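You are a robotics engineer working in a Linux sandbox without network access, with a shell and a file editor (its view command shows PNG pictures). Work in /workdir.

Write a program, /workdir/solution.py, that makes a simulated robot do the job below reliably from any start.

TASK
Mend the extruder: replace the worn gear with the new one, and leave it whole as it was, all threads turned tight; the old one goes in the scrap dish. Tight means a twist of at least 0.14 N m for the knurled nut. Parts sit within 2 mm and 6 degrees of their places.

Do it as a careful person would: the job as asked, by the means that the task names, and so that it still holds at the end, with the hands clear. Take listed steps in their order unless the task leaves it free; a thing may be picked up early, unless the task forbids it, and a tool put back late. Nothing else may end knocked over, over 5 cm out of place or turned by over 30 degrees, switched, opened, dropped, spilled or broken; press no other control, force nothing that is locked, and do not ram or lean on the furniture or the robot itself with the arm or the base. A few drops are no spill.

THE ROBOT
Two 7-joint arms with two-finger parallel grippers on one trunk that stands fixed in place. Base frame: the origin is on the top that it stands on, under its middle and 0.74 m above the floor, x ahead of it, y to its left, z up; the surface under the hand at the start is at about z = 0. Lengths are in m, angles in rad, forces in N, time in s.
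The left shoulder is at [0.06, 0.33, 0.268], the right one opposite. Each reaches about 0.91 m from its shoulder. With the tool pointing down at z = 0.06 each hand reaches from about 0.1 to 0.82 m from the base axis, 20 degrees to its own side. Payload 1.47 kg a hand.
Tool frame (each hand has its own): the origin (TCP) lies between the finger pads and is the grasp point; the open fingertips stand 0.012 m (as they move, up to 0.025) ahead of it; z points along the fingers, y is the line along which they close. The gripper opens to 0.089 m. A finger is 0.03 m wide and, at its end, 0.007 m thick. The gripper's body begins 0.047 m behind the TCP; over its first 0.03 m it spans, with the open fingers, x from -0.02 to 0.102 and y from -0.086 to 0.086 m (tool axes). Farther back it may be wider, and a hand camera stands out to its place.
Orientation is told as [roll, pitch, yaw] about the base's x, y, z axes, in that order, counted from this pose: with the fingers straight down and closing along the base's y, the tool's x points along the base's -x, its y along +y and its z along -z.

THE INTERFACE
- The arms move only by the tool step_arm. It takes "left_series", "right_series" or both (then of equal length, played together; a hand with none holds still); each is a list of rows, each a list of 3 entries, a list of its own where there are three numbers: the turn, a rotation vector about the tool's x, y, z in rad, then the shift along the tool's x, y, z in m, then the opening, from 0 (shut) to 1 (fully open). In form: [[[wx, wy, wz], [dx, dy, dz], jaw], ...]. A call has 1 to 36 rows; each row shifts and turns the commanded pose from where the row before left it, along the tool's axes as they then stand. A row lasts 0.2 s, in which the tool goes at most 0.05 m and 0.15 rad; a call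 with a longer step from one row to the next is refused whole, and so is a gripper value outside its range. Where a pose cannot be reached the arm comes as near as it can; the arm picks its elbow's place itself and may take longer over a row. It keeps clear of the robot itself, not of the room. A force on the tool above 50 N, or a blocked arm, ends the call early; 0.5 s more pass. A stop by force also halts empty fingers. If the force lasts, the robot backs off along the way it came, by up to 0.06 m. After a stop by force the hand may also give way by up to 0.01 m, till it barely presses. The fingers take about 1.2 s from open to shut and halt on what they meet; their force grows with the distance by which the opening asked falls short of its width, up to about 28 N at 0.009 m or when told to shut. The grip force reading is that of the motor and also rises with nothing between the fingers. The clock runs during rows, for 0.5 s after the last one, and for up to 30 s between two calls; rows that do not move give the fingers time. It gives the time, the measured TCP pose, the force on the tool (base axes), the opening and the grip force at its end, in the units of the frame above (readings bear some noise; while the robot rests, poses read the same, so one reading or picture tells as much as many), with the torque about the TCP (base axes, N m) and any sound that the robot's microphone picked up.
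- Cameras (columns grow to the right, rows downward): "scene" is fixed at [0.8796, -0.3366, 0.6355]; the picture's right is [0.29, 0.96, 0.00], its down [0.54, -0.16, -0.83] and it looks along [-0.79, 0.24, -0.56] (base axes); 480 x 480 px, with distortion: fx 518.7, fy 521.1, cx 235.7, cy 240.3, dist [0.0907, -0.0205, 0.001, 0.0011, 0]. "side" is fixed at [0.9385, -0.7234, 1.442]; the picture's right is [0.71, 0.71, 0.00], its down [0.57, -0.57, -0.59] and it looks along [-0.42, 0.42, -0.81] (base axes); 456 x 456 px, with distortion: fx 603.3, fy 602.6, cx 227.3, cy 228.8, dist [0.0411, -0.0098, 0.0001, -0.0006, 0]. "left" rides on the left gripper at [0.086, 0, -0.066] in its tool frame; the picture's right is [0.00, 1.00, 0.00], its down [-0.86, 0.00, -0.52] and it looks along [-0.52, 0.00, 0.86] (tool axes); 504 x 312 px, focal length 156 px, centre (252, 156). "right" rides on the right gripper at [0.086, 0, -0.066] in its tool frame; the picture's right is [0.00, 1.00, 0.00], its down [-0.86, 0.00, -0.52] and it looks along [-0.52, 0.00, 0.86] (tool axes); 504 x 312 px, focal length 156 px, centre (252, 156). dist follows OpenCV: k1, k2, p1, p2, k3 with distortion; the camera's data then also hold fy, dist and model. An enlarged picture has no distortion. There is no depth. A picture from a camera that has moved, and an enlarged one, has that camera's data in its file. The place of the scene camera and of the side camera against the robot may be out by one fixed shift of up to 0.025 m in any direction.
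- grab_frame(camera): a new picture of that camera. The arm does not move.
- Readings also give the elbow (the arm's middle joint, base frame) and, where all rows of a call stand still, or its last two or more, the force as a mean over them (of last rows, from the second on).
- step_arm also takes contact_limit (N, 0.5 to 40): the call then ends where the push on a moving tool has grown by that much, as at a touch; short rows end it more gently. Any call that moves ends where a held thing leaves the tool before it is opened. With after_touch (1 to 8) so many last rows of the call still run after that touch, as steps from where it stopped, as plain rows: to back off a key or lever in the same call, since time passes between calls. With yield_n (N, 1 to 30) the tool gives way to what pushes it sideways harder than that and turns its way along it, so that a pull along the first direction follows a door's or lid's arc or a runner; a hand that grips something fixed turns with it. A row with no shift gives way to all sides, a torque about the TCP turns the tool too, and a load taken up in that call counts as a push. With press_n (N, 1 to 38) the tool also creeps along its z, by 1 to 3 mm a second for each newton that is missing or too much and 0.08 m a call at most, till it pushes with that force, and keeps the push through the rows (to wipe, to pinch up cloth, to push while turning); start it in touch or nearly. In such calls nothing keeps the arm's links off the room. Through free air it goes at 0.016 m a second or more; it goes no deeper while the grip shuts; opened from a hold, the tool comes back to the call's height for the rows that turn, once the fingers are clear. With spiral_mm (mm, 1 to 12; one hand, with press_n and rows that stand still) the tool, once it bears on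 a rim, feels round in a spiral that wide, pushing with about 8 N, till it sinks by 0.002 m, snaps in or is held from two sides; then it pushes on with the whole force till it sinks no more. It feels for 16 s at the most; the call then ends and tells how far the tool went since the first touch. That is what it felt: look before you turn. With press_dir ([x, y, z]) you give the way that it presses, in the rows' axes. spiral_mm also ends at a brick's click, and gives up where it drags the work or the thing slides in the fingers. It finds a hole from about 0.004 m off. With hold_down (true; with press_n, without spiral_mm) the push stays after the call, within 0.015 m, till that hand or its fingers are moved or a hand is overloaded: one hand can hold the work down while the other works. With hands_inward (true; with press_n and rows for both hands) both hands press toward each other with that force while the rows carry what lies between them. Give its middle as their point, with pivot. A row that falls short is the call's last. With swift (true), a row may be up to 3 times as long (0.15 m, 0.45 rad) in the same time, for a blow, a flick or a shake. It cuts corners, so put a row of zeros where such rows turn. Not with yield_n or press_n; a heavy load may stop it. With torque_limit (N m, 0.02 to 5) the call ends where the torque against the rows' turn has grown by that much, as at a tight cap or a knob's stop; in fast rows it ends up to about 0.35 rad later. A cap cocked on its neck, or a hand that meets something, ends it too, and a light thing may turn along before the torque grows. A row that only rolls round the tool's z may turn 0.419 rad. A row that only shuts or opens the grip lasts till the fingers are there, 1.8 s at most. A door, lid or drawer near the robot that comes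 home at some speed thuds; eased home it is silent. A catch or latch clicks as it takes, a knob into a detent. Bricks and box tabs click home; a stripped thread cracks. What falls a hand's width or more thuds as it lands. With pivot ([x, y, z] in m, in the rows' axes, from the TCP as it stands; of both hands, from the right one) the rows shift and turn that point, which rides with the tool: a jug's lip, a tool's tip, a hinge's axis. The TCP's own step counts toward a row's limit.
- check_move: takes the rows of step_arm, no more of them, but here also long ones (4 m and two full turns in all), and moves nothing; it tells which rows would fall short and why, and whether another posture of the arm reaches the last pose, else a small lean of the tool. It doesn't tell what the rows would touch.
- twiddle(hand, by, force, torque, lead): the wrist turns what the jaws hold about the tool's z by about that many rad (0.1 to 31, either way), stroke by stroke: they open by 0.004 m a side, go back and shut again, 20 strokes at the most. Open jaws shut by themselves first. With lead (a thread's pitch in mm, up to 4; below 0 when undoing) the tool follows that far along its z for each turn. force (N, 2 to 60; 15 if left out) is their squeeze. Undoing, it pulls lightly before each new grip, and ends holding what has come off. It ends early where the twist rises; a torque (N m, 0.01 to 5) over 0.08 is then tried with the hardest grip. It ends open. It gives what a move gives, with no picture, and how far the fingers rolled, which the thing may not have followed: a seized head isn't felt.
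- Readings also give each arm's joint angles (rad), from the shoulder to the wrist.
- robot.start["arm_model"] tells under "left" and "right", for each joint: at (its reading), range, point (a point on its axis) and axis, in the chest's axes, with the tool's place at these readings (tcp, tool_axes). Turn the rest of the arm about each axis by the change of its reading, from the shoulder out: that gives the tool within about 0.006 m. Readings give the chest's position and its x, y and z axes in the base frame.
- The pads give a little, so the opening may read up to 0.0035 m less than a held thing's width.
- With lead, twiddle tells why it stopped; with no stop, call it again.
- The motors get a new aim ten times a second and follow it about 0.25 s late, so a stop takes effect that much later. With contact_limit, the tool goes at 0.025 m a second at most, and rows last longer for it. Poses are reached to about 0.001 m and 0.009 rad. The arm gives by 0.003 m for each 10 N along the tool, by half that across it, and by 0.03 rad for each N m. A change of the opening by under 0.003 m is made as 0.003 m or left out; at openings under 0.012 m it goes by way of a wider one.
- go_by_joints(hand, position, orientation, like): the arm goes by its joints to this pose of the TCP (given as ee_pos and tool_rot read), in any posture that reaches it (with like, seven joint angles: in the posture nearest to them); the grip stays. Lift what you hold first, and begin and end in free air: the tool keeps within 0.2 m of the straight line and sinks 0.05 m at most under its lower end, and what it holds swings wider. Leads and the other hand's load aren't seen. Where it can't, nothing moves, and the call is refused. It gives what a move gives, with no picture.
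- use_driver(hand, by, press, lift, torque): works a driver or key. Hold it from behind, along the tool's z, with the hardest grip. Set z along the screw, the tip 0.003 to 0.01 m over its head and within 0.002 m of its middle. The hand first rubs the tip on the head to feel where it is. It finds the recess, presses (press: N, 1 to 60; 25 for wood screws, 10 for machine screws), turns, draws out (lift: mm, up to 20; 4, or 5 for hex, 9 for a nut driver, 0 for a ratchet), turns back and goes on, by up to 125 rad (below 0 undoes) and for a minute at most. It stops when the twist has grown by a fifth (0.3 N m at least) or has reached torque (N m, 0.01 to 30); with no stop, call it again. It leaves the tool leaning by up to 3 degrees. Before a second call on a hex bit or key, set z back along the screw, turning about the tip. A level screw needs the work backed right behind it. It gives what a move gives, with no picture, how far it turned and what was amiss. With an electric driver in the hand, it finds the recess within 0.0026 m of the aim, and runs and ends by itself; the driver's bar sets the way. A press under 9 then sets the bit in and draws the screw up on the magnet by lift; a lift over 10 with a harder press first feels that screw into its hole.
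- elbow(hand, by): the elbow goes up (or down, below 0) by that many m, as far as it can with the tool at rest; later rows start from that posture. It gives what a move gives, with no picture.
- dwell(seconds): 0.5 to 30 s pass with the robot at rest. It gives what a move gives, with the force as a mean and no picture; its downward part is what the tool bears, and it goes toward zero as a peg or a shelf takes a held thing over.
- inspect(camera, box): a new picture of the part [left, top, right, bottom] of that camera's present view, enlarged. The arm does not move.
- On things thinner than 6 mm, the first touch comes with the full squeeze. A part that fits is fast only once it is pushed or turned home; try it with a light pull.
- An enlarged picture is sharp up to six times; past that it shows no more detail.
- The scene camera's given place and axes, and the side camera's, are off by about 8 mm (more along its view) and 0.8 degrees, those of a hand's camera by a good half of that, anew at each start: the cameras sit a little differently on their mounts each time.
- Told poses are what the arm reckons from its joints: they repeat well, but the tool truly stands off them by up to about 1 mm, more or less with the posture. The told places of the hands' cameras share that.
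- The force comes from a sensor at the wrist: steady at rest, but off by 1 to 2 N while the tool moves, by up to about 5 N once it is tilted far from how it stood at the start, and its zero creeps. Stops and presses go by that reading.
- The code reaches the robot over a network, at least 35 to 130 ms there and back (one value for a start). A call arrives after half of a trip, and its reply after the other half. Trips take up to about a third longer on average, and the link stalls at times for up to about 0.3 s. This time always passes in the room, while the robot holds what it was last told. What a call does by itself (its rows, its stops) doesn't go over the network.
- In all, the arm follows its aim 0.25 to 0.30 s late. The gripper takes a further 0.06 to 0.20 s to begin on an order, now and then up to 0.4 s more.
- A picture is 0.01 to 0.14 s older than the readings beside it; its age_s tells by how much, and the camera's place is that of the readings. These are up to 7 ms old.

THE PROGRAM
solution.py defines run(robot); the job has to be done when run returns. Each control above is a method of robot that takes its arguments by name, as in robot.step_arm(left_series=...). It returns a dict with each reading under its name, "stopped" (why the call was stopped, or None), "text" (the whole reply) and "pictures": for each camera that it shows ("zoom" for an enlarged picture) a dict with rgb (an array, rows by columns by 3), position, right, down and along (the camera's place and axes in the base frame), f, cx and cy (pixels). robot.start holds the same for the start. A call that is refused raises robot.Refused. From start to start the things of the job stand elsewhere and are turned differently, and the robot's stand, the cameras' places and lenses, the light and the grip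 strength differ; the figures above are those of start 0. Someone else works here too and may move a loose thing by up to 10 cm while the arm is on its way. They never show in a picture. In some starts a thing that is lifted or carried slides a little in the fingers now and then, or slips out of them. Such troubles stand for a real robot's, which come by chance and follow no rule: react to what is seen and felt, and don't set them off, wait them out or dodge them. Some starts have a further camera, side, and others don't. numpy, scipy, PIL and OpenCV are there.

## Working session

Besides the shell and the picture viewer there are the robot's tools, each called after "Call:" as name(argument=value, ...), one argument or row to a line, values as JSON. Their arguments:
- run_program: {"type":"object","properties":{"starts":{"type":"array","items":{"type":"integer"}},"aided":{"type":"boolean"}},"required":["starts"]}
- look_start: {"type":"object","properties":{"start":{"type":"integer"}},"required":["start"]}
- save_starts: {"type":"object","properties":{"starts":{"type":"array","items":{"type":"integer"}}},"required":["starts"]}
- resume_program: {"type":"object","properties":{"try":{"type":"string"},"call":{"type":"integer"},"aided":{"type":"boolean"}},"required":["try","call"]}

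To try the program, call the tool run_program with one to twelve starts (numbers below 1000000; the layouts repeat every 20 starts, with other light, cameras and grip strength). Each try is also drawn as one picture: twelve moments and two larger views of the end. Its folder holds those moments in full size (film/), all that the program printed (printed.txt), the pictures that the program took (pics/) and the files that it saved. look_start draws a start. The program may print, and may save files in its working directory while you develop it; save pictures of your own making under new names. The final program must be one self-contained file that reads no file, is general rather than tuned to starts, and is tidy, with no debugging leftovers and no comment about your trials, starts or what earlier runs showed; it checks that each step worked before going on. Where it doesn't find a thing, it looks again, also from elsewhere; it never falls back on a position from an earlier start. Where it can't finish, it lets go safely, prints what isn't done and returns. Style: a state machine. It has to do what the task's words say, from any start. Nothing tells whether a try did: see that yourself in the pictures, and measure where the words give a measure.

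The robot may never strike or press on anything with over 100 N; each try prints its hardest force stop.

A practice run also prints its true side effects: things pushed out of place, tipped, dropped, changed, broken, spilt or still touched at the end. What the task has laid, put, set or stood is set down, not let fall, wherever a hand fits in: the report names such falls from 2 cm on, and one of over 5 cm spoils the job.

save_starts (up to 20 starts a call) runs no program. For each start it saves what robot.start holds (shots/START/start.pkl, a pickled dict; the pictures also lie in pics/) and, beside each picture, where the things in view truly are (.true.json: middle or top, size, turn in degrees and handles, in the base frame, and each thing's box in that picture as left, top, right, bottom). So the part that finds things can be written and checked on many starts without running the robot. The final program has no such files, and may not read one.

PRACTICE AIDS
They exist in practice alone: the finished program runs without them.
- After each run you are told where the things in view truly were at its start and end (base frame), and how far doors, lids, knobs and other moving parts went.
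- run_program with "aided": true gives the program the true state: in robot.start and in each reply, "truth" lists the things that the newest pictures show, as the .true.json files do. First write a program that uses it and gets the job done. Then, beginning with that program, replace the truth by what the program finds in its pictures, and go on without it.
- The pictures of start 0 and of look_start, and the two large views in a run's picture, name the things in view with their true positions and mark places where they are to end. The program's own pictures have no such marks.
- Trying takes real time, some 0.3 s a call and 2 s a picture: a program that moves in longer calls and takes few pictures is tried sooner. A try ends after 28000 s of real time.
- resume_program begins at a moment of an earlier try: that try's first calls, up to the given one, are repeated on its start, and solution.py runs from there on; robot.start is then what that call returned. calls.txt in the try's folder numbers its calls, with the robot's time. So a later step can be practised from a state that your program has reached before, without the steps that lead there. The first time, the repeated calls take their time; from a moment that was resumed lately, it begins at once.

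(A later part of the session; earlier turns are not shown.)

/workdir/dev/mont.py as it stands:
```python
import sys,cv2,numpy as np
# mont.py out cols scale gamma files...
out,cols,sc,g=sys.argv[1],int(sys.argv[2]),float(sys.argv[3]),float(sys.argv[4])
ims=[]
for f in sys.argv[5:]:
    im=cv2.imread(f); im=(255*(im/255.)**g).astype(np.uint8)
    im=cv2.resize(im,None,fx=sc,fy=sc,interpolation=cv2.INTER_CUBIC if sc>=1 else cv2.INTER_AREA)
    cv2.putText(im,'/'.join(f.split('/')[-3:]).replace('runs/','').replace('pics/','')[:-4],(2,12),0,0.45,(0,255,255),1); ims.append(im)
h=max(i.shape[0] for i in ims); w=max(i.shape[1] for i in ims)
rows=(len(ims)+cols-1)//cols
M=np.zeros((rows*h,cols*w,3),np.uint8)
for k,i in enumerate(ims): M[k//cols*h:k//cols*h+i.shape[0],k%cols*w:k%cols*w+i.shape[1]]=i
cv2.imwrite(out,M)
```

```bash
cd /workdir; sed -n 1,400p src/g_job.py
```

```text
# ---------------------------------------------------------------- the job

PITCH = 0.8 * MM
THREAD_HELD = 4.1 * MM
TWIST = 0.21
TRIES = 14


class State(Enum):
    """Each state is run by the Job method of its name, which gives the next state or raises Trouble."""
    SURVEY = 'finding the extruder'
    CALIBRATE = 'measuring the extruder'
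    UNDO_NUT = 'undoing the nuts'
    PARK_NUT = 'laying the nuts aside'
    PARK_COVER = 'taking the cover off'
    SCRAP_GEAR = 'putting the worn gear in the scrap dish'
    FIT_GEAR = 'fitting the new gear'
    FIT_COVER = 'putting the cover back'
    START_NUT = 'putting the nuts back'
    TIGHTEN_NUT = 'tightening the nuts'
    INSPECT = 'the last check'
    DONE = 'nothing'


def sits(thing, seat, within):
    off = place(thing.pose) - seat
    return length(flat(off)) < within and abs(off[2]) < 4.5 * MM and tilt(thing.pose) < 0.06


class Job:
    def __init__(self, robot):
        self.robot = robot
        self.hands = [Hand(robot, side) for side in ('left', 'right')]
        self.bench = self.hand = None
        self.stud = 0
        self.gauged = self.mended = False
        self.cover_turn = 0.0

    @property
    def nut(self):
        return self.bench.nuts[self.stud]

    def seat(self, point):
        return apply(self.bench.frame.pose, point)

    def nut_seat(self, stud):
        return self.seat(X * STUD_X * (2 * stud - 1) + UP * NUT_HEIGHT)

    # ---- getting ready

    def survey(self):
        """Finds the things roughly, picks the hand that reaches them best and clears the other away."""
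        views = [View(self.robot.grab_frame(camera=name)['pictures'][name]) for name in self.robot.start['pictures']]
        for hand, yaw in ((None, 0), (self.hands[0], 1.5), (self.hands[1], -1.5)):
            if hand is not None:
                hand.travel(pointing_down((0.38, 0.22 * hand.sign, 0.3), yaw + np.pi))
                views.append(hand.look())
            cover = sight(views, 'red', FRAME.height, 2 * COVER_HALF)
            dish = sight(views, 'green', DISH_RIM, (DISH_SIZE, DISH_SIZE))
            board = sight(views, 'blue', 6 * MM, (0.19, 0.11))
            if cover is not None and dish is not None:
                break
        else:
            raise Trouble('the cover or the scrap dish is not to be seen')
        board = dish if board is None else board

        def margin(hand):
            distances = [length(flat(place(T) - hand.shoulder)) for T in (cover, dish, board)]
            return min(min(distances) - 0.22, 0.72 - max(distances))
        idle, self.hand = sorted(self.hands, key=margin)
        aside = np.array([0.38, 0.55 * idle.sign, 0.3])
        idle.travel(pointing_down(aside, idle.yaw_for(aside, idle.wrist)))
        self.bench = Bench(self.hand, cover, board, dish)
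        return State.CALIBRATE

    def calibrate(self):
        """Looks at the cover from all round; that fixes both its pose and the camera's."""
        bench, hand = self.bench, self.hand
        guess = bench.frame.pose = bench.find_colour('red', FRAME.height, 2 * COVER_HALF, place(bench.frame.pose))
        at = flat(place(guess)) + UP * (CLEAR + 5 * MM)
        views, fits, cameras = [], [], []
        for wrist, pitch, higher in ((-2.3, 0, 0), (-1.5, 0.35, 0), (-1.1, 0, 0.04), (0, 0, 0), (0, -0.35, 0),
                                     (1.1, 0, 0), (1.5, 0.35, 0), (1.6, -0.3, 0), (2.3, 0, 0)):
            bench.go(pointing_down(at + UP * higher, hand.yaw_for(at, wrist), pitch))
            tool = hand.tool
            view = bench.look_at(COVER, guess, 0.012)
            cameras.append(inverse(tool) @ view.told)
            fit = detect(view, COVER, [guess], 0.02, 0.012)
            if fit.quality > SEEN:
                views.append(view)
                fits.append(fit)
        if len(views) < 7:
            raise Trouble('the cover is not where it was first seen')
        mount, cover, misfit = calibrate(views, fits)
        if misfit > 2.5:
            raise Trouble('the pictures of the cover do not agree')
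        hand.camera, hand.mount, bench.table = mean_pose(cameras), mount, cover[2, 3] - FRAME.height
        bench.frame.pose = bench.cover.pose = pose(place(cover), heading(cover))
        for stud, nut in enumerate(bench.nuts):
            nut.pose = pose(self.nut_seat(stud))
        bench.map_table()
        return State.UNDO_NUT

    def take_cover_pose(self, T):
        """The cover on its posts tells where the extruder is; the nuts on it go along."""
        bench, before = self.bench, self.bench.frame.pose
        bench.cover.pose = pose(flat(place(T)) + UP * before[2, 3], heading(T))
        bench.frame.pose = bench.cover.pose @ pose(yaw=-self.cover_turn)
        for nut in bench.nuts:
            if nut is not bench.held and length(place(nut.pose) - place(before)) < 0.045:
                nut.pose = bench.frame.pose @ inverse(before) @ nut.pose

    def find_closed(self):
        """Measures the extruder by its cover."""
        bench, before = self.bench, self.bench.cover.pose
        bench.hover(place(before), CLEAR)
        if not bench.see(bench.cover):
            found = bench.find_colour('red', before[2, 3], 2 * COVER_HALF, place(before))
            self.take_cover_pose(pose(place(found), heading(before) + wrap(heading(found) - heading(before), np.pi)))
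            bench.hover(place(found), CLEAR)
            if not bench.see(bench.cover):
                raise Trouble('the cover cannot be seen clearly')
        self.take_cover_pose(bench.cover.pose)

    # ---- turning a nut

    def nut_height(self):
        """How far the nut stands over its seat, or None if it is not upright on its stud."""
        off = place(self.nut.pose) - self.nut_seat(self.stud)
        return off[2] if length(flat(off)) < 3 * MM and tilt(self.nut.pose) < 0.1 else None

    def sight_nut(self):
        """Looks from above whether the nut is on its stud."""
        self.find_closed()
        self.bench.hover(self.nut_seat(self.stud), CLEAR)
        return self.bench.see(self.nut) and self.nut_height() is not None

    def surround_nut(self):
        self.bench.surround(self.nut, pointing_down(place(self.nut.pose) + UP * NUT.above, heading(self.hand.tool)))

    def regrip(self, wrist, steer=0.0):
        """Lets go of the nut, swings the wrist and takes the nut again; gives its height over its seat.

        Strokes can walk the extruder along; a grip up to steer off the middle leads it back.
        """
        bench, hand, nut = self.bench, self.hand, self.nut
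        hand.grip(NUT.width + 9 * MM)
        hand.spin(hand.free_turn(wrist))
        if not bench.see(nut, 6 * MM) or tilt(nut.pose) > 0.1:
            raise Trouble('the nut is not to be seen upright on its stud')
        off = place(nut.pose) - self.nut_seat(self.stud)
        back = -unit(flat(off)) * np.clip(length(flat(off)) - 2 * MM, 0, steer)
        hand.move(pointing_down(place(nut.pose) + back + UP * NUT.above, heading(hand.tool)))
        bench.close_on(nut)
        return off[2]

    def undo_nut(self):
        bench, hand, nut = self.bench, self.hand, self.nut
        if not self.sight_nut():
            bench.find(nut)
            if self.nut_height() is None:
                return State.START_NUT if self.mended else State.PARK_NUT
        self.surround_nut()
        if not self.gauged:
            bench.frame.pose = bench.cover.pose = raised(bench.frame.pose, nut.pose[2, 3] - self.nut_seat(0)[2])
            self.gauged = True
        for _ in range(20):
            height = self.regrip(-WRIST_LIMIT, steer=2.5 * MM)
            stroke, left = hand.free_turn(WRIST_LIMIT), (THREAD_HELD - height) / PITCH * TURN
            if left > 0:
                hand.spin(min(stroke, left), PITCH, 0.14 if height < 0.4 * MM else 0.41)
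            if left < stroke + 1.5:
                break
        else:
            raise Trouble('the nut does not rise on its stud')
        self.regrip(-1.2)
        if 'come off' not in hand.twiddle(by=-14, lead=-PITCH / MM):
            raise Trouble('the nut has not come off yet')
        bench.close_on(nut)
        nut.pose = pose(place(hand.tool) - UP * NUT.above)
        bench.lift(nut)
        return State.START_NUT if self.mended else State.PARK_NUT

    def park_nut(self):
        self.bench.park(self.nut)
        self.stud = 1 - self.stud
        return State.UNDO_NUT if self.stud else State.PARK_COVER

    def find_stud(self):
        """Measures the stud that is due from two sides, past the nut in the hand; gives the nut's seat."""
        bench, hand = self.bench, self.hand
        views, over = [], flat(self.nut_seat(self.stud)) + UP * CLEAR
        for first in (True, False):
            yaw = hand.yaw_for(over, 0.4) if first else heading(hand.tool) + hand.free_turn(WRIST_LIMIT - 0.2)
            bench.go(pointing_down(over, yaw) @ pose(-0.015 * X))
            views.append(hand.look(around(bench.frame.pose, COVER_HALF + 5 * MM, 0, NUT_HEIGHT)))
        cover = best(pin_down(view, COVER, bench.cover.pose, 6 * MM, play=STANDING) for view in views)
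        if cover.quality < SEEN - 0.1:
            self.find_closed()
            raise Trouble('the extruder has been moved')
        self.take_cover_pose(cover.pose)
        guess = pose(self.nut_seat(self.stud) - UP * NUT_HEIGHT)
        fit = best(refine(views, stud_edges, pose(shift) @ guess, STANDING * (1, 1, 0, 0, 0, 0))
                   for shift in grid((X, 0.6 * MM, 0.6 * MM), (Y, 0.6 * MM, 0.6 * MM)))
        agrees = fit.quality > 0.4 and length(place(fit.pose) - place(guess)) < 1.5 * MM
        return place(fit.pose if agrees else guess) + UP * NUT_HEIGHT

    def takes_thread(self):
        """Turns the nut with a light push, and tries it with a light pull."""
        bench, hand = self.bench, self.hand
        bench.measure_grip()
        axis, start = pose(place(hand.tool @ bench.grip)), raised(hand.tool, -MM)
        turns = np.linspace(0, hand.free_turn(-WRIST_LIMIT), 36)
        hand.follow([hand.tool] + [axis @ pose(UP * PITCH * a / TURN, a) @ inverse(axis) @ start for a in turns])
        if not hand.rise(10 * MM, 0.5 * MM, contact_limit=3):
            return True
        hand.spin(-turns[-1])
        return False

    def start_nut(self):
        bench, hand, nut = self.bench, self.hand, self.nut
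        if bench.held is not nut:
            bench.find(nut)
            if self.nut_height() is not None:
                return State.TIGHTEN_NUT
        bench.pick(nut)
        seat = self.find_stud()
        self.check_grip(0.1, 3 * MM)
        bench.thread_on(seat, heading(hand.tool), 5.4 * MM, further=1, holds=self.takes_thread)
        bench.release(9 * MM)
        return State.TIGHTEN_NUT

    def tighten_nut(self):
        bench, hand, nut = self.bench, self.hand, self.nut
        if length(place(hand.tool) - place(nut.pose)) > 0.025:
            if not self.sight_nut():
                return State.START_NUT
            self.surround_nut()
        for _ in range(20):
            height = self.regrip(WRIST_LIMIT, steer=2.5 * MM)
            if not hand.spin(hand.free_turn(-WRIST_LIMIT), PITCH, 0.41 if height > MM else 0.14, torque_limit=0.1):
                break
        if self.regrip(1.2) > SEATED:
            bench.recover()
            return State.UNDO_NUT
        for _ in range(4):
            if 'torque asked for' in hand.twiddle(by=0.5, lead=PITCH / MM, force=30, torque=TWIST):
                break
            self.regrip(1.2)
        else:
            raise Trouble('the nut is down, but the twist has not risen enough')
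        hand.grip(NUT.opening)
        hand.rise(0.03, 0.01)
        self.stud = 1 - self.stud
        return State.START_NUT if self.stud else State.INSPECT

    # ---- the cover and the gears

    def check_grip(self, lean, offset):
        """Sets the held thing down, to take it anew, if it has slid too far in the fingers."""
        bench, thing = self.bench, self.bench.held
        seen = bench.measure_grip()
        slid = length(place(bench.grip) - UP * thing.kind.above)
        if not seen or tilt(FLIP @ bench.grip) > lean or slid > offset:
            bench.park(thing)
            raise Trouble(f'the {thing.name} did not lie well in the fingers')

    def park_cover(self):
        bench = self.bench
        bench.park(bench.cover)
        return State.SCRAP_GEAR

    def open_up(self):
        """Finds which way round the opened extruder stands, and the worn gear in it."""
        bench = self.bench
        bench.go(pointing_down(flat(place(bench.frame.pose)) + UP * CLEAR, bench.along_frame()) @ pose(-0.06 * X))
        view = bench.look_at(FRAME, bench.frame.pose, 0.01)
        fit = best(pin_down(view, FRAME, bench.frame.pose @ pose(yaw=turn), 6 * MM, play=STANDING)
                   for turn in (0, np.pi))
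        before = bench.frame.pose
        if fit.quality > bench.frame.seen:
            bench.frame.pose = fit.pose
        else:
            bench.hunt(bench.frame, place(before))
        if abs(wrap(heading(before) - heading(bench.frame.pose))) > np.pi / 2:
            self.cover_turn = np.pi
            bench.nuts.reverse()
        bench.old_gear.pose = pose(self.seat(GEAR_SEAT))

    def find_dish(self):
        bench = self.bench
        bench.dish = bench.find_colour('green', bench.table + DISH_RIM, (DISH_SIZE, DISH_SIZE), place(bench.dish))

    def is_scrapped(self):
        """Whether the worn gear's tan covers enough of the inside of the dish."""
        self.find_dish()
        inside = apply(self.bench.dish, grid((X, 0.03, 2 * MM), (Y, 0.03, 2 * MM)))
        view = self.hand.look(inside)
        r, g, b = sample(view.rgb, view.project(inside)[None])[0].T
        return np.mean((r > g) & (r > 1.4 * b)) > 0.15

    def scrap_gear(self):
        """Sets the gear down with the fingers across the dish's corners, where they have room to open."""
        bench, gear = self.bench, self.bench.old_gear
        if gear.pose is None:
            self.open_up()
        elif bench.held is None and self.is_scrapped():
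            return State.INSPECT if self.mended else State.FIT_GEAR
        bench.pick(gear)
        self.find_dish()
        self.check_grip(0.2, 6 * MM)
        floor = flat(place(bench.dish)) + UP * (bench.table + 7 * MM)
        bench.set_down(floor, heading(bench.dish) + (np.arange(4) + 0.5) * TURN / 4, spare=5 * MM)
        return State.SCRAP_GEAR

    def fit_gear(self):
        bench, hand, gear = self.bench, self.hand, self.bench.new_gear
        bench.pick(gear)
        bench.find_frame()
        self.check_grip(0.2, 4 * MM)
        seat = self.seat(GEAR_SEAT)
        bench.thread_on(seat, bench.along_frame(), 14.5 * MM, spiral=True)
        bench.push_home(seat, wiggle=0.05)
        bench.release()
        hand.rise(0.04, 0.01)
        bench.find_frame()
        if not bench.see(gear) or not sits(gear, self.seat(GEAR_SEAT), 3 * MM):
            raise Trouble('the new gear does not sit on its pin')
        return State.FIT_COVER

    def fit_cover(self):
        bench, hand, cover = self.bench, self.hand, self.bench.cover
        bench.pick(cover)
        bench.find_frame()
        self.check_grip(0.2, 5 * MM)
        seat = place(bench.frame.pose)
        yaw = heading(bench.frame.pose) + self.cover_turn + heading(hand.tool) - heading(hand.tool @ bench.grip)
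        if abs(hand.wrist_for(seat, yaw)) > WRIST_LIMIT:
            yaw, self.cover_turn = yaw + np.pi, np.pi - self.cover_turn
        bench.thread_on(seat, yaw, 13.3 * MM, further=6)
        bench.push_home(seat)
        bench.release()
        hand.rise(0.04, 0.01)
        if not bench.see(cover) or not sits(cover, seat, 4 * MM):
            raise Trouble('the cover does not sit on its posts')
        self.take_cover_pose(cover.pose)
        self.mended = True
        return State.START_NUT

    def inspect(self):
        """Sees that both nuts are down and that the worn gear is still in the dish."""
        for self.stud in (0, 1):
            if not self.sight_nut() or self.nut_height() > 2 * MM:
                return State.TIGHTEN_NUT
        return State.DONE if self.is_scrapped() else State.SCRAP_GEAR

    # ---- the state machine

    def attempt(self, action):
        """Runs an action; gives what it gives, or None after trouble."""
        try:
            return action()
        except (Trouble, self.robot.Refused) as trouble:
            print(f'{action.__name__}: {trouble}')
        except (ArithmeticError, ValueError, cv2.error) as error:
            print(f'{action.__name__}: the pictures could not be evaluated ({error})')

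    def let_go(self):
        if self.bench.held is not None:
            self.bench.park(self.bench.held)

    def withdraw(self):
        self.bench.hover(place(self.hand.tool), 0.25, self.hand.wrist)

    def run(self):
        state, tries = State.SURVEY, Counter()
        try:
            while state is not State.DONE and tries[state, self.stud] < TRIES:
                tries[state, self.stud] += 1
                following = self.attempt(getattr(self, state.name.lower()))
                if following is None and self.bench is not None:
                    self.attempt(self.bench.recover)
                state = following or state
        except Lost as lost:
            print(lost)
        if self.bench is not None:
            self.attempt(self.let_go)
            self.attempt(self.withdraw)
        if state is State.DONE:
            print('The extruder is mended.')
        else:
            print('Not done:', ', '.join(step.value for step in list(State)[list(State).index(state):-1]))


def run(robot):
    Job(robot).run()
```

```bash
cd /workdir; sed -n 138,256p src/f_cell.py
```

```text
        """Looks from where the hand is whether the thing lies about where it was."""
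        kind, view = thing.kind, self.look_at(thing.kind, thing.pose, span)
        if kind is FRAME:
            return self.accept(thing, view, pin_down(view, FRAME, thing.pose, span, play=STANDING))
        fit = pin_down(view, kind, thing.pose, 3 * MM)
        if fit.quality < CLEARLY_SEEN:
            level = pose(place(thing.pose), heading(thing.pose))
            fit = best([fit, detect(view, kind, [level, thing.pose][:1 + (tilt(thing.pose) > 0.1)], span)])
        return self.accept(thing, view, either_way_up(view, kind, fit) if thing.strayed else fit)

    def study(self, thing, near):
        """Looks from three sides for a nut or gear that may lie any way up with its foot at about that place."""
        kind, at, views = thing.kind, flat(near) + UP * max(self.table, near[2] - 0.012), []
        for wrist in np.array([2, 0, -2]) * np.copysign(1, self.hand.wrist):
            self.hover(at, CLEAR, wrist)
            views.append(self.hand.look(around(pose(at), kind.half + 0.02, 0, kind.width)))
        return self.accept(thing, views[1], triangulate(views, kind, at))

    def search_round(self, thing, station):
        """Takes an enlarged look at whatever resembles the thing round that point of the table."""
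        kind, step = thing.kind, 2 * MM
        view = self.hand.look(around(pose(station), (0.09, 0.09)))
        heights = [0.0] if kind is FRAME else [3 * MM]
        if kind is not FRAME and length(flat(station - place(self.frame.pose))) < 0.12:
            heights += [0.06, 0.08]
        likely = TILTS[:2 if kind is GEAR else 1]
        guesses = [T for z in heights for T in rests(kind, view.onto(view.project(station), self.table + z), likely)]
        tried, doubtful = [], []
        for guess in search([view], kind.rough, guesses, grid((X, 0.08, step), (Y, 0.08, step)), step, keep=20):
            at = foot(kind, guess.pose)
            if guess.quality > 0.3 and len(tried) < 5 and all(length(at - other) > 0.015 for other in tried):
                tried.append(at)
                close = self.look_at(kind, guess.pose, 0.012)
                fit = either_way_up(close, kind, detect(close, kind, rests(kind, at), 9 * MM, 0.012))
                if not has_fallen(fit.pose) and self.accept(thing, close, fit):
                    return True
                if fit.quality > 0.38:
                    doubtful.append(foot(kind, fit.pose))
        if not kind.wheel:
            return False
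        doubtful += [at - UP * kind.half[0] for at in lumps(view, station + UP * kind.half[0], kind.half[0])]
        strange = [at for at in doubtful if all(length(at - place(other.pose)) > 0.03 for other in self.things(thing))]
        return any(self.study(thing, at) for at in strange[:3])

    def hunt(self, thing, near):
        """Searches the table outward from a point, from one side and then from two others."""
        stations = grid((X, 0.4, 0.12), (Y, 0.6, 0.12)) + flat(near) + UP * self.table
        stations = [at for at in stations[np.argsort(length(stations - near), kind='stable')]
                    if 0.03 < at[0] < 0.58 and self.beyond_reach(at) < 0.16]
        for wrist, count in ((0, 9), (2, 9), (-2, None), (0, None)):
            for station in stations[:count]:
                self.hover(station, 0.2, wrist)
                if self.search_round(thing, station):
                    return
        raise Lost(f'the {thing.name} is nowhere to be seen')

    def see_from_above(self, thing):
        if has_fallen(thing.pose):
            return self.study(thing, foot(thing.kind, thing.pose))
        self.go(pointing_down(flat(place(thing.pose)) + UP * CLEAR, heading(self.grasp_for(thing))))
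        return self.see(thing)

    def find(self, thing):
        """Ends with the thing the right way up and its pose freshly seen."""
        if thing.pose is None:
            self.hunt(thing, place(self.board))
        for _ in range(6):
            before = middle(thing.kind, thing.pose)
            if not self.see_from_above(thing):
                self.hunt(thing, before)
                if length(middle(thing.kind, thing.pose) - before) > 6 * MM:
                    thing.strayed, thing.bad_yaws = True, []
                    if not has_fallen(thing.pose):
                        continue
            if not has_fallen(thing.pose):
                return
            self.tip(thing)
        raise Trouble(f'the {thing.name} is not clearly seen standing')

    def find_frame(self):
        """Measures the opened extruder, with the camera well ahead of whatever the hand holds."""
        for turn in (0, np.pi / 2, -np.pi / 2):
            yaw = self.along_frame() + turn
            self.go(pointing_down(flat(place(self.frame.pose)) + UP * CLEAR, yaw) @ pose(-0.06 * X))
            if self.see(self.frame, 6 * MM):
                return
        self.hunt(self.frame, place(self.frame.pose))
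        raise Trouble('the extruder has been moved')

    def along_frame(self):
        yaws = heading(self.frame.pose) + np.array([0, np.pi])
        return yaws[abs(self.hand.wrist_for(place(self.frame.pose), yaws)).argmin()]

    def find_colour(self, colour, z, size, near):
        """Brings the camera straight over a coloured thing and measures it from there."""
        def over(height, wrist):
            return apply(pointing_down(flat(near) + UP * height, self.hand.yaw_for(near, wrist)), -0.06 * X)
        wrists = sorted((0, 1.5, 2.3, -1.5), key=lambda wrist: self.beyond_reach(over(0.16, wrist)))
        for height, wrist in product((0.16, 0.28), wrists):
            for _ in range(3):
                self.hover(over(height, wrist), height, wrist)
                fit = patch(self.hand.look(), colour, z, size)
                if fit.quality < 0.3:
                    break
                moved, near = length(flat(place(fit.pose) - near)), place(fit.pose)
                if moved < 0.035:
                    fit = patch(self.hand.look(around(fit.pose, (0.07, 0.07))), colour, z, size)
                    if fit.quality > 0.75:
                        return fit.pose
                    break
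        raise Trouble(f'no {colour} thing of the right size is to be seen')

    def map_table(self):
        """Notes for each cell of the table how far it is from anything else, and how far from the table's edge."""
        cells = (grid((X, 0.3, CELL), (Y, 0.5, CELL)) + (0.3, 0, self.table)).reshape(121, 201, 3)
        bare = np.zeros(cells.shape[:2], bool)
        for wrist in (-1.6, 0, 1.6):
            self.hover(place(self.frame.pose), 0.24, wrist)
            view = self.hand.look()
```

```bash
cd /workdir; cat dev/build.sh; cat dev/lg dev/tr; ls runs | tail -14; ls runs/053_start88; dev/tr runs/053_start88 6 2>/dev/null | head -90
```

```text
#!/bin/sh
# build.sh [final]
cd /workdir
if [ "$1" = final ]; then cat src/[a-g]_*.py > solution.py; else cat src/[a-g]_*.py dev/log.py $1 > solution.py; fi
python3 -c "import ast;ast.parse(open('solution.py').read())" && wc -l solution.py
#!/bin/sh
# lg run t0 t1
awk -v a=$2 -v b=$3 '$1>=a && $1<=b' /workdir/runs/$1/log.txt | sed 's/  */ /g' | cut -c1-${4:-150}
#!/bin/sh
# tr run before [nth]  : log lines before each trouble
grep -B$2 TROUBLE /workdir/runs/$1/log.txt | sed 's/  */ /g; s/q3 [-0-9.]* //; s/stopped in row/r/; s/(.* hand)://; s/Tz [-0-9.]* //' | cut -c1-140
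053_start78
053_start79
053_start80
053_start81
053_start82
053_start83
053_start84
053_start85
053_start86
053_start87
053_start88
053_start90
055_start86
056_start86
calls.txt
film
film.png
log.txt
pics
printed.txt
room16.png
solution.py
v
```

```bash
cd /workdir; cat runs/053_start88/printed.txt | cut -c1-200 | tail -40; dev/tr runs/053_start88 8 2>&1 | head -5; dev/tr 053_start88 10 | head -120; cat dev/log.py
```

```text
park_cover: stopped in row 1 (left hand): the held thing left the tool; the commanded pose is now the measured one
park_cover: the cover does not stand between the fingers
park_cover: the cover does not come free
park_cover: the cover does not stand between the fingers
park_cover: the cover does not stand between the fingers
park_cover: the cover does not stand between the fingers
park_cover: the cover does not stand between the fingers
The extruder is mended.
grep: /workdir/runs/runs/053_start88/log.txt: No such file or directory
 295.2 . l [ 357.4 -176.3 145.2] y1.08 wr-1.09 ex0.14 F [-0.5 -0.1 -0.1] w 0.0605 
 296.7 . l [ 358.9 -176.7 124. ] y1.08 wr-1.09 ex0.14 F [-0.2 -0.8 0.1] w 0.0605 
 298.2 . l [ 357.6 -177.4 99.1] y1.07 wr-1.10 ex0.14 F [-0.6 -0.6 0.3] w 0.0605 
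 298.2 accept cover v47 True q0.92 [ 358.19 -177.22 82.3 ] yaw 61.6 tilt [ 0.1 -0.3]
 300.2 . l [ 357.6 -177. 99.3] y1.07 wr-1.10 ex0.14 F [-0.1 -0.6 -0.1] w 0.046 
 302.2 . l [ 358. -177.5 120.1] y1.07 wr-1.09 ex0.14 F [-0.4 -0.8 -1. ] w 0.046 
 302.2 grip cover v48 True q0.93 [ -0.36 -0.29 -16.82] yaw 0.1 tilt [-0.1 -0.4] | at [ 358.56 -177.69 103.19]
 302.2 spot cover [ 0.23 -0.145 -0.0016]
 303.0 . l [ 357.5 -176.8 144.5] y1.07 wr-1.08 ex0.14 F [-0.6 -0.4 -0.6] w 0.046 
 303.6 . l [ 351.3 -176.7 145. ] y1.01 wr-1.13 ex0.13 F [-0.2 -0.4 -0.4] w 0.0215 r 1  the held thing left the tool 
 303.6 TROUBLE park_cover Trouble the held thing left the tool; the commanded pose is now the measured one')
--
 320.5 detect COVER v55 q0.57 [ 366.94 -197.76 6.09] yaw 62.0 tilt [-2.8 3.4]
 320.5 accept cover v55 False q0.57 [ 366.94 -197.76 6.09] yaw 62.0 tilt [-2.8 3.4]
 320.5 detect COVER v56 q0.68 [ 356.81 -176.16 53.52] yaw 62.0 tilt [-4.1 3.3]
 320.5 accept cover v56 True q0.68 [ 356.81 -176.16 53.52] yaw 62.0 tilt [-4.1 3.3]
 328.3 . l [ 356.7 -176.2 200.8] y2.10 wr-0.10 ex0.12 F [-0.2 -0.5 0.3] w 0.0597 
 330.4 . l [ 354.2 -174. 145.6] y1.08 wr-1.03 ex0.13 F [-1. -0.3 0. ] w 0.0597 
 333.0 . l [ 353.6 -173.7 94.6] y1.08 wr-1.05 ex0.13 F [-0.7 -0.9 0. ] w 0.0597 
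 334.6 . l [ 355.2 -175.6 70.3] y1.08 wr-1.05 ex0.14 F [-0.8 -0.4 -0.2] w 0.0597 
 334.6 detect COVER v57 q0.55 [ 358.54 -177.14 53.71] yaw 61.7 tilt [ 0.5 -0. ]
 334.6 accept cover v57 False q0.55 [ 358.54 -177.14 53.71] yaw 61.7 tilt [ 0.5 -0. ]
 334.6 TROUBLE park_cover Trouble('the cover does not stand between the fingers')
--
 341.6 . l [ 356.3 -175.9 145.1] y1.08 wr-1.06 ex0.14 F [-0.6 -0.4 0.2] w 0.0597 
 342.3 . l [ 359.9 -175.7 145.4] y1.08 wr-1.07 ex0.14 F [-0.5 -0.2 -0.1] w 0.0597 
 344.9 . l [ 358.6 -175. 94.5] y1.08 wr-1.10 ex0.14 F [-0.4 -0.4 -0.1] w 0.0597 
 346.5 . l [ 359.3 -175.1 70.8] y1.08 wr-1.10 ex0.15 F [-0.4 -0.3 0. ] w 0.0597 
 346.5 detect COVER v59 q0.60 [ 358.51 -177.04 54.53] yaw 61.7 tilt [-0.1 -0.6]
 346.5 accept cover v59 True q0.60 [ 358.51 -177.04 54.53] yaw 61.7 tilt [-0.1 -0.6]
 347.7 . l [ 357.5 -177.2 71.3] y1.08 wr-1.09 ex0.15 F [-0.3 -0.6 0. ] w 0.0597 
 349.6 . l [ 357.6 -177.1 71.5] y1.07 wr-1.09 ex0.15 F [-1.9 1.1 1.2] w 0.046 
 350.6 . l [ 357.2 -175.8 71.5] y1.07 wr-1.09 ex0.15 F [-2.9 4.2 1.4] w 0.046 r 2  FORCE 
 351.7 . l [ 357.5 -176.2 71.5] y1.07 wr-1.09 ex0.15 F [ 0.3 2.1 -0.2] w 0.046 r 3  FORCE 
 351.7 TROUBLE park_cover Trouble('the cover does not come free')
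--
 359.9 detect COVER v63 q0.55 [ 374.94 -183.76 12.42] yaw 61.6 tilt [-3.4 1.6]
 359.9 accept cover v63 False q0.55 [ 374.94 -183.76 12.42] yaw 61.6 tilt [-3.4 1.6]
 359.9 detect COVER v64 q0.67 [ 356.9 -175.65 54.25] yaw 61.9 tilt [-4.3 3. ]
 359.9 accept cover v64 True q0.67 [ 356.9 -175.65 54.25] yaw 61.9 tilt [-4.3 3. ]
 367.8 . l [ 358.7 -177. 199.3] y2.10 wr-0.09 ex0.12 F [-0.6 -0.5 0.2] w 0.0597 
 370.0 . l [ 353.4 -173.4 144.9] y1.08 wr-1.02 ex0.13 F [-0.4 -0.8 0.4] w 0.0597 
 372.5 . l [ 353.5 -173.4 96.3] y1.08 wr-1.03 ex0.13 F [-0.8 -0.6 -0.2] w 0.0597 
 374.3 . l [ 356. -174.4 71.2] y1.08 wr-1.04 ex0.14 F [-0.8 -0.8 0. ] w 0.0597 
 374.3 detect COVER v65 q0.55 [ 359.1 -175.46 54.59] yaw 61.8 tilt [ 1.1 -0.4]
 374.3 accept cover v65 False q0.55 [ 359.1 -175.46 54.59] yaw 61.8 tilt [ 1.1 -0.4]
 374.3 TROUBLE park_cover Trouble('the cover does not stand between the fingers')
--
 382.5 detect COVER v69 q0.59 [ 367.43 -196.3 6.85] yaw 61.7 tilt [-3.4 2.1]
 382.5 accept cover v69 False q0.59 [ 367.43 -196.3 6.85] yaw 61.7 tilt [-3.4 2.1]
 382.5 detect COVER v70 q0.68 [ 356.8 -175.45 53.81] yaw 61.9 tilt [-4.2 3. ]
 382.5 accept cover v70 True q0.68 [ 356.8 -175.45 53.81] yaw 61.9 tilt [-4.2 3. ]
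 390.7 . l [ 357. -175.1 200.5] y2.10 wr-0.08 ex0.12 F [-0.5 -0.5 0.1] w 0.0597 
 392.9 . l [ 354. -173.5 145.5] y1.08 wr-1.03 ex0.13 F [-0.4 -0.4 0. ] w 0.0597 
 395.5 . l [ 353.3 -173.3 94.9] y1.08 wr-1.04 ex0.14 F [-0.7 -0.6 0.2] w 0.0597 
 397.0 . l [ 355.7 -174.2 71. ] y1.08 wr-1.03 ex0.14 F [-0.6 -0.9 0. ] w 0.0597 
 397.0 detect COVER v71 q0.59 [ 359.07 -175.23 54.39] yaw 61.8 tilt [ 0.9 -0.3]
 397.0 accept cover v71 False q0.59 [ 359.07 -175.23 54.39] yaw 61.8 tilt [ 0.9 -0.3]
 397.0 TROUBLE park_cover Trouble('the cover does not stand between the fingers')
--
 405.3 detect COVER v75 q0.51 [ 369.53 -190.77 -1.51] yaw 62.1 tilt [-2.8 4.2]
 405.3 accept cover v75 False q0.51 [ 369.53 -190.77 -1.51] yaw 62.1 tilt [-2.8 4.2]
 405.3 detect COVER v76 q0.66 [ 356.74 -176.56 55.04] yaw 61.7 tilt [-5.1 2.8]
 405.3 accept cover v76 True q0.66 [ 356.74 -176.56 55.04] yaw 61.7 tilt [-5.1 2.8]
 413.3 . l [ 356.3 -175.5 199.9] y2.10 wr-0.08 ex0.12 F [-0.1 -0.5 0.2] w 0.0597 
 415.7 . l [ 352.7 -174.9 145. ] y1.08 wr-1.01 ex0.13 F [-0.7 -0.4 0. ] w 0.0597 
 418.2 . l [ 353. -174.4 96.5] y1.08 wr-1.01 ex0.13 F [-0.7 -0.9 0. ] w 0.0597 
 419.8 . l [ 355.7 -175.9 72.8] y1.07 wr-1.03 ex0.14 F [-0.5 -0.7 0. ] w 0.0597 
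 419.8 detect COVER v77 q0.56 [ 358.42 -176.96 54.41] yaw 61.8 tilt [-0.2 0.2]
 419.8 accept cover v77 False q0.56 [ 358.42 -176.96 54.41] yaw 61.8 tilt [-0.2 0.2]
 419.8 TROUBLE park_cover Trouble('the cover does not stand between the fingers')
--
 428.0 detect COVER v81 q0.56 [ 374.5 -183.87 9.59] yaw 60.6 tilt [-6.3 -3.1]
 428.0 accept cover v81 False q0.56 [ 374.5 -183.87 9.59] yaw 60.6 tilt [-6.3 -3.1]
 428.0 detect COVER v82 q0.67 [ 355.73 -174.97 51.59] yaw 61.7 tilt [ 1. -0.3]
 428.0 accept cover v82 True q0.67 [ 355.73 -174.97 51.59] yaw 61.7 tilt [ 1. -0.3]
 436.3 . l [ 356.6 -176.7 200.3] y2.10 wr-0.10 ex0.12 F [-0.5 -0.6 0. ] w 0.0597 
 438.4 . l [ 354.9 -174.6 145.4] y1.08 wr-1.07 ex0.14 F [-0.5 -0.6 0.1] w 0.0597 
 441.0 . l [ 356.6 -175.1 93.5] y1.08 wr-1.08 ex0.14 F [-0.3 -0.7 0. ] w 0.0597 
 442.6 . l [ 355.8 -175.2 68.8] y1.08 wr-1.09 ex0.15 F [-0.4 -0.9 0.3] w 0.0597 
 442.6 detect COVER v83 q0.56 [ 357.51 -178.59 54.45] yaw 61.8 tilt [ 0.4 -0.4]
 442.6 accept cover v83 False q0.56 [ 357.51 -178.63 54.47] yaw 61.8 tilt [ 0.5 -0.4]
 442.6 TROUBLE park_cover Trouble('the cover does not stand between the fingers')


# ======================= development logging (not part of the final program)
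import pickle, time, functools, traceback, os
np.set_printoptions(precision=4,suppress=True,linewidth=200)
_LOG=open('log.txt','w'); _S={'t':0,'n':0,'ex':1,'job':None,'fmax':0}
os.makedirs('v',exist_ok=True)
def ps(T): return f"{np.round(place(T)*1000,2)} yaw {np.degrees(heading(T)):.1f} tilt {np.round(np.degrees(T[:2,2]),1)}"
def log(*a): print(f"{_S['t']:7.1f}",*a,file=_LOG,flush=True)
def _wrap(cls,name,after=None,before=None):
    f=getattr(cls,name) if isinstance(cls,type) else cls[name]
    @functools.wraps(f)
    def g(*a,**k):
        if before: before(*a,**k)
        r=f(*a,**k)
        if after: after(r,*a,**k)
        return r
    if isinstance(cls,type): setattr(cls,name,g)
    else: cls[name]=g
def _read(r,h,reply):
    _S['t']=reply['clock']; e=reply[h.side+'_elbow']; _S['ex']=min(_S['ex'],e[0]); h.q=np.array(reply[h.side+'_joint angles']); h.text=reply['text']
    extra=[l for l in reply['text'].split('\n') if l and not l.startswith(('left','right','chest','clock','stopped'))]
    log('     .',h.side[0],np.round(place(h.tool)*1000,1),f'y{heading(h.tool):.2f} wr{h.wrist:.2f} q3 {h.q[2]:.2f} ex{e[0]:.2f} F',h.force,'Tz',reply[h.side+'_wrist_torque'][2],'w',h.width,(h.stopped or '').split('; the commanded')[0].replace('the force on the tool changed by as much as was asked','FORCE')[:130],str(extra)[:200] if extra else '')
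_wrap(Hand,'read',_read)
def _look(v,h,*a):
    _S['n']+=1; v.n=_S['n']; _S['v']=v
    cv2.imwrite(f"v/{v.n:04d}.png",v.rgb[:,:,::-1].astype(np.uint8))
    pickle.dump(dict(f=v.f,cx=v.centre[0]+.5,cy=v.centre[1]+.5,position=place(v.told),right=v.told[:3,0],down=v.told[:3,1],along=v.told[:3,2],mount=h.mount),open(f"v/{v.n:04d}.pkl",'wb'))
_wrap(Hand,'look',_look)
def _kn(k): return 'NUT' if k is NUT else 'GEAR' if k is GEAR else 'COVER' if k is COVER else 'FRAME'
_wrap(Bench,'accept',lambda r,b,t,v,f: log('   accept',t.name,f'v{v.n}',r,f'q{f.quality:.2f}',ps(f.pose)))
_wrap(Bench,'measure_grip',lambda r,b: log('   grip',b.held.name,f"v{_S['n']}",r,f"q{_S['q']:.2f}",ps(FLIP@b.grip),'| at',np.round(place(b.hand.tool@b.grip)*1000,2)))
def _pd(r,v,k,*a,**kw): _S['q']=r.quality
_wrap(globals(),'pin_down',_pd)
_wrap(globals(),'detect',lambda r,v,k,*a,**kw: log('   detect',_kn(k),f'v{v.n}',f'q{r.quality:.2f}',ps(r.pose)))
_wrap(globals(),'calibrate',lambda r,V,F: log('   calibrated',np.round(place(r[0])*1000,2),turn_of(r[0]),ps(r[1]),f'misfit {r[2]:.2f}'))
_wrap(globals(),'patch',lambda r,v,c,*a: log('   patch',c,f"v{getattr(v,'n',0)}",f'q{r.quality:.2f}',ps(r.pose) if r.pose is not None else ''))
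_wrap(Bench,'free_spot',lambda r,b,t: log('   spot',t.name,r))
_wrap(Bench,'map_table',lambda r,b: cv2.imwrite(f"room{_S['n']}.png",np.clip(b.room[1]*2500+60*(b.room[1]>0),0,255).astype(np.uint8)))
_wrap(Bench,'aim',None,lambda b,at,yaw: log('  AIM',np.round(at*1000,2)))
_wrap(Bench,'thread_on',lambda r,b,seat,*a,**k: log('  caught at',round(b.height_over(seat)*1000,2)),lambda b,seat,*a,**k: log('  THREAD_ON',np.round(seat*1000,2)))
_wrap(Bench,'push_home',lambda r,b,seat,*a,**k: log('  home at',round(b.height_over(seat)*1000,2)))
_wrap(Bench,'hunt',None,lambda b,t,near: log('  HUNT',t.name,near))
_wrap(Hand,'free_turn',lambda r,h,w: abs(r-(w-h.wrist))>.01 and log('   LIMITED',w,r))
_wrap(Hand,'unwind',lambda r,h: r and log('   UNWOUND',h.joints))
_wrap(Job,'takes_thread',lambda r,j: log('   takes',r),lambda j: log('   touch at',round(j.bench.height_over(j.nut_seat(j.stud))*1000,2)))
_wrap(Job,'find_stud',lambda r,j: log('   stud',np.round(r*1000,2),'by cover',np.round(j.nut_seat(j.stud)*1000,2)))
def _scr(r,j):
    v=_S['v']; inside=apply(j.bench.dish,grid((X,0.03,2*MM),(Y,0.03,2*MM))); r_,g,b=sample(v.rgb,v.project(inside)[None])[0].T
    log('   scrapped',r,f'v{v.n}',round(np.mean((r_>g)&(r_>1.4*b)),3))
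_wrap(Job,'is_scrapped',_scr)
def _before(j,action):
    log('STATE',action.__name__,j.stud,'min elbow x',_S['ex'])
    hs=j.hands; rb=j.robot
    try:
        j.robot=None
        for h in hs: h.robot=None
        pickle.dump((j,action.__name__),open(f"state_{_S['t']:07.1f}_{action.__name__}.pkl",'wb'))
    finally:
        j.robot=rb
        for h in hs: h.robot=rb
_attempt=Job.attempt
def _attempt2(j,action):
    log('STATE',action.__name__,j.stud,'min elbow x',_S['ex'])
    @functools.wraps(action)
    def a():
        try: return action()
        except Exception as e: log('TROUBLE',action.__name__,repr(e)); raise
    return _attempt(j,a)
Job.attempt=_attempt2
_wrap(globals(),'mean_pose',lambda r,P: log('   camera',np.round(place(r)*1000,2),np.round(np.std([place(T) for T in P],0)*1000,2)))
NOMINAL=pose((0.0863, 0, -0.0655), R=rotvec(Y * -0.5443) @ rotvec(UP * TURN / 4))
```

```bash
cd /workdir; ls runs/053_start88/v | sed -n 45,70p; python3 dev/mont.py /tmp/m1.png 3 1 1 runs/053_start88/v/0050.png runs/053_start88/v/0051.png runs/053_start88/v/0052.png runs/053_start88/v/0053.png runs/053_start88/v/0058.png runs/053_start88/v/0059.png
```

```text
0023.pkl
0023.png
0024.pkl
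0024.png
0025.pkl
0025.png
0026.pkl
0026.png
0027.pkl
0027.png
0028.pkl
0028.png
0029.pkl
0029.png
0030.pkl
0030.png
0031.pkl
0031.png
0032.pkl
0032.png
0033.pkl
0033.png
0034.pkl
0034.png
0035.pkl
0035.png
```

View /tmp/m1.png

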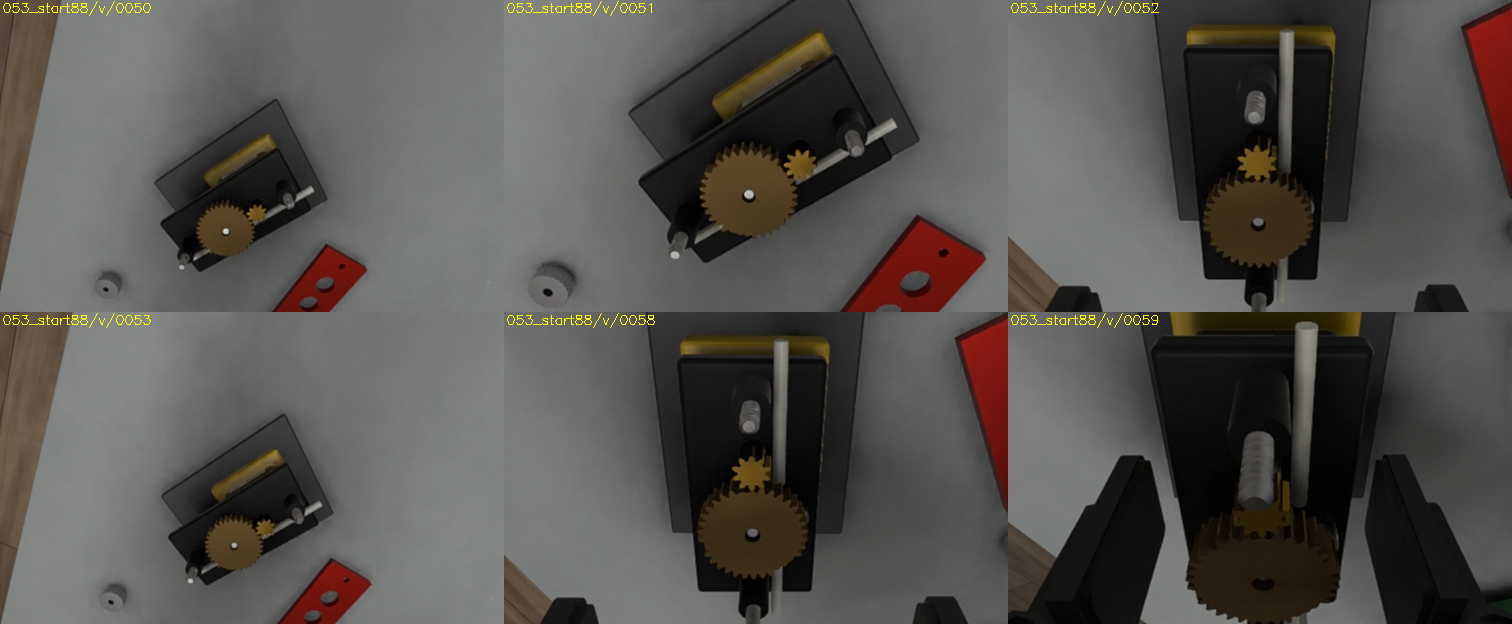

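```bash
cd /workdir; dev/lg 053_start88 303 321; dev/lg 053_start88 442 480 | grep -v ' \. l'; cat dev/e16.py
```

```text
 303.0 . l [ 357.5 -176.8 144.5] y1.07 wr-1.08 q3 -0.17 ex0.14 F [-0.6 -0.4 -0.6] Tz 0.0 w 0.046 
 303.6 . l [ 351.3 -176.7 145. ] y1.01 wr-1.13 q3 -0.16 ex0.13 F [-0.2 -0.4 -0.4] Tz 0.01 w 0.0215 stopped in row 1 (left hand): the held thing left t
 303.6 TROUBLE park_cover Trouble('stopped in row 1 (left hand): the held thing left the tool; the commanded pose is now the measured one')
 303.6 STATE recover 0 min elbow x -0.0171
 305.4 . l [ 351.4 -176.5 144.8] y1.01 wr-1.13 q3 -0.16 ex0.13 F [-0.3 -0.9 -0.2] Tz 0.01 w 0.0597 
 306.4 . l [ 351.4 -176.5 144.8] y1.01 wr-1.13 q3 -0.16 ex0.13 F [-0.3 -0.8 -0.2] Tz 0.01 w 0.0675 
 307.1 . l [ 351.4 -176.5 144.8] y1.01 wr-1.13 q3 -0.16 ex0.13 F [-0.3 -0.9 -0.2] Tz 0.02 w 0.0675 
 307.1 STATE park_cover 0 min elbow x -0.0171
 307.9 . l [ 351. -177.2 145.9] y1.01 wr-1.13 q3 -0.16 ex0.13 F [-0.5 -0.5 0. ] Tz 0.02 w 0.0675 
 307.9 detect COVER v49 q0.20 [ 345.81 -164.69 123.82] yaw 59.6 tilt [4.6 0.7]
 307.9 accept cover v49 False q0.20 [ 345.81 -164.69 123.82] yaw 59.6 tilt [4.6 0.7]
 307.9 HUNT cover [ 0.3514 -0.1771 0.1282]
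 310.4 . l [ 351.5 -177.6 200.7] y2.09 wr-0.09 q3 -0.30 ex0.12 F [-0.3 -0.5 -0.2] Tz 0.02 w 0.0675 
 310.4 detect COVER v51 q0.64 [ 356.89 -176.01 53.31] yaw 61.9 tilt [-4.1 3. ]
 310.4 accept cover v51 True q0.64 [ 356.89 -176.01 53.31] yaw 61.9 tilt [-4.1 3. ]
 318.0 . l [ 356.2 -175.8 144.4] y1.08 wr-1.06 q3 -0.15 ex0.14 F [-0.4 -0.3 -0.1] Tz 0.01 w 0.0675 
 318.0 detect COVER v52 q0.72 [ 359.3 -174.92 52.87] yaw 61.7 tilt [0. 0.3]
 318.0 accept cover v52 False q0.72 [ 359.31 -174.9 52.86] yaw 61.7 tilt [-0. 0.3]
 318.0 HUNT cover [ 0.3569 -0.176 0.0533]
 320.5 . l [ 356.8 -176. 200.8] y2.10 wr-0.10 q3 -0.33 ex0.12 F [-0.2 -0.5 0. ] Tz 0.02 w 0.0675 
 320.5 detect COVER v54 q0.53 [ 368.79 -196.87 17.68] yaw 62.1 tilt [-2.1 4.1]
 320.5 accept cover v54 False q0.53 [ 368.79 -196.87 17.68] yaw 62.1 tilt [-2.1 4.1]
 320.5 detect COVER v55 q0.57 [ 366.94 -197.76 6.09] yaw 62.0 tilt [-2.8 3.4]
 320.5 accept cover v55 False q0.57 [ 366.94 -197.76 6.09] yaw 62.0 tilt [-2.8 3.4]
 320.5 detect COVER v56 q0.68 [ 356.81 -176.16 53.52] yaw 62.0 tilt [-4.1 3.3]
 320.5 accept cover v56 True q0.68 [ 356.81 -176.16 53.52] yaw 62.0 tilt [-4.1 3.3]
 442.6 detect COVER v83 q0.56 [ 357.51 -178.59 54.45] yaw 61.8 tilt [ 0.4 -0.4]
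 442.6 accept cover v83 False q0.56 [ 357.51 -178.63 54.47] yaw 61.8 tilt [ 0.5 -0.4]
 442.6 TROUBLE park_cover Trouble('the cover does not stand between the fingers')
 442.6 STATE recover 0 min elbow x -0.0171
 447.9 STATE park_cover 0 min elbow x -0.0171
 448.6 detect COVER v84 q0.71 [ 359.43 -174.51 53.22] yaw 61.7 tilt [0.1 0.3]
 448.6 accept cover v84 False q0.71 [ 359.43 -174.5 53.2 ] yaw 61.7 tilt [0.1 0.3]
 448.6 HUNT cover [ 0.3557 -0.175 0.0516]
 451.2 detect COVER v86 q0.52 [ 374.85 -183.76 11.72] yaw 61.5 tilt [-3.8 1. ]
 451.2 accept cover v86 False q0.52 [ 374.85 -183.76 11.72] yaw 61.5 tilt [-3.8 1. ]
 451.2 detect COVER v87 q0.59 [ 346.41 -170.76 -4.68] yaw 61.3 tilt [ 0.7 -3. ]
 451.2 accept cover v87 False q0.59 [ 346.41 -170.76 -4.68] yaw 61.3 tilt [ 0.7 -3. ]
 451.2 detect COVER v88 q0.56 [ 374.92 -196.59 75.48] yaw 61.7 tilt [-1.4 0.3]
 451.2 accept cover v88 False q0.56 [ 374.92 -196.59 75.48] yaw 61.7 tilt [-1.4 0.3]
 451.2 detect COVER v89 q0.57 [ 339.26 -183.44 -5.98] yaw 61.6 tilt [ 1.6 -1.4]
 451.2 accept cover v89 False q0.57 [ 339.26 -183.44 -5.98] yaw 61.6 tilt [ 1.6 -1.4]
 451.2 detect COVER v90 q0.55 [ 335.04 -207. -3.88] yaw 151.8 tilt [-4.5 5.4]
 451.2 accept cover v90 False q0.55 [ 335.04 -207. -3.88] yaw 151.8 tilt [-4.5 5.4]
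 460.4 detect COVER v92 q0.92 [ 243.92 -127.92 5.24] yaw 89.0 tilt [ 2. -0.7]
 460.4 accept cover v92 True q0.92 [ 243.92 -127.92 5.24] yaw 89.0 tilt [ 2. -0.7]
 463.7 accept cover v93 True q0.94 [ 243.98 -128.12 5.56] yaw 89.1 tilt [ 0.4 -0.4]
 471.8 accept cover v94 True q0.88 [ 244.79 -128.89 6.51] yaw 89.0 tilt [ 0.2 -0.2]
 476.5 grip cover v95 True q0.88 [ 0.22 -0.27 -17.3 ] yaw -0.1 tilt [-0.3 0.1] | at [ 245.33 -128.16 26.72]
 476.5 spot cover [ 0.205 0.005 -0.0016]
import sys,pickle,re
sys.path.insert(0,'/workdir/dev')
from e14 import *
def dv(run,n):
    d=pickle.load(open(f'/workdir/runs/{run}/v/{n:04d}.pkl','rb')); d['rgb']=cv2.imread(f'/workdir/runs/{run}/v/{n:04d}.png')[:,:,::-1]; return View(d,d['mount'])
def logged(run,n,name):
    for l in open(f'/workdir/runs/{run}/log.txt'):
        m=re.search(rf'accept {name} v{n} \w+ q([\d.]+) \[\s*([-\d.]+)\s+([-\d.]+)\s+([-\d.]+)\s*\] yaw ([-\d.]+)',l)
        if m: g=list(map(float,m.groups())); return pose(np.array(g[1:4])*MM,np.radians(g[4]))
if __name__=='__main__':
    ims=[]
    for r,n in (('047/50',148),('048/58',94),('043/33',86),('047/40',79),('047/52',73),('048/57',77),('043/31',76),('047/48',105),('048/54',77)):
        run=r.replace('/','_start'); v=dv(run,n); T=logged(run,n,'extruder')
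        im=(255*(v.rgb[:,:,::-1]/255)**.6).astype(np.uint8).copy()
        pts,uv,nr=v.outline(frame_edges,T)
        for p in uv: cv2.circle(im,tuple(int(round(x)) for x in p),1,(0,0,255),-1)
        m=v.match(frame_edges,T,1.5); ok=abs(m.misfit(T)[0])<.8
        for p in m.found[ok]: cv2.circle(im,tuple(int(round(x)) for x in p),1,(0,255,0),-1)
        others=[round(pin_down(v,FRAME,T@pose(np.array(s)*MM,y),6*MM,play=STANDING).quality,2) for s,y in (((0,0,0),np.pi),((12,0,0),0),((0,12,0),0),((0,-12,0),0),((-12,0,0),0),((30,20,0),0))]
        print(r,n,round(quality([v],frame_edges,T),2),others)
        ims.append(im)
    cv2.imwrite('dev/m.png',np.vstack([np.hstack(ims[i:i+3]) for i in (0,3,6)]))
```

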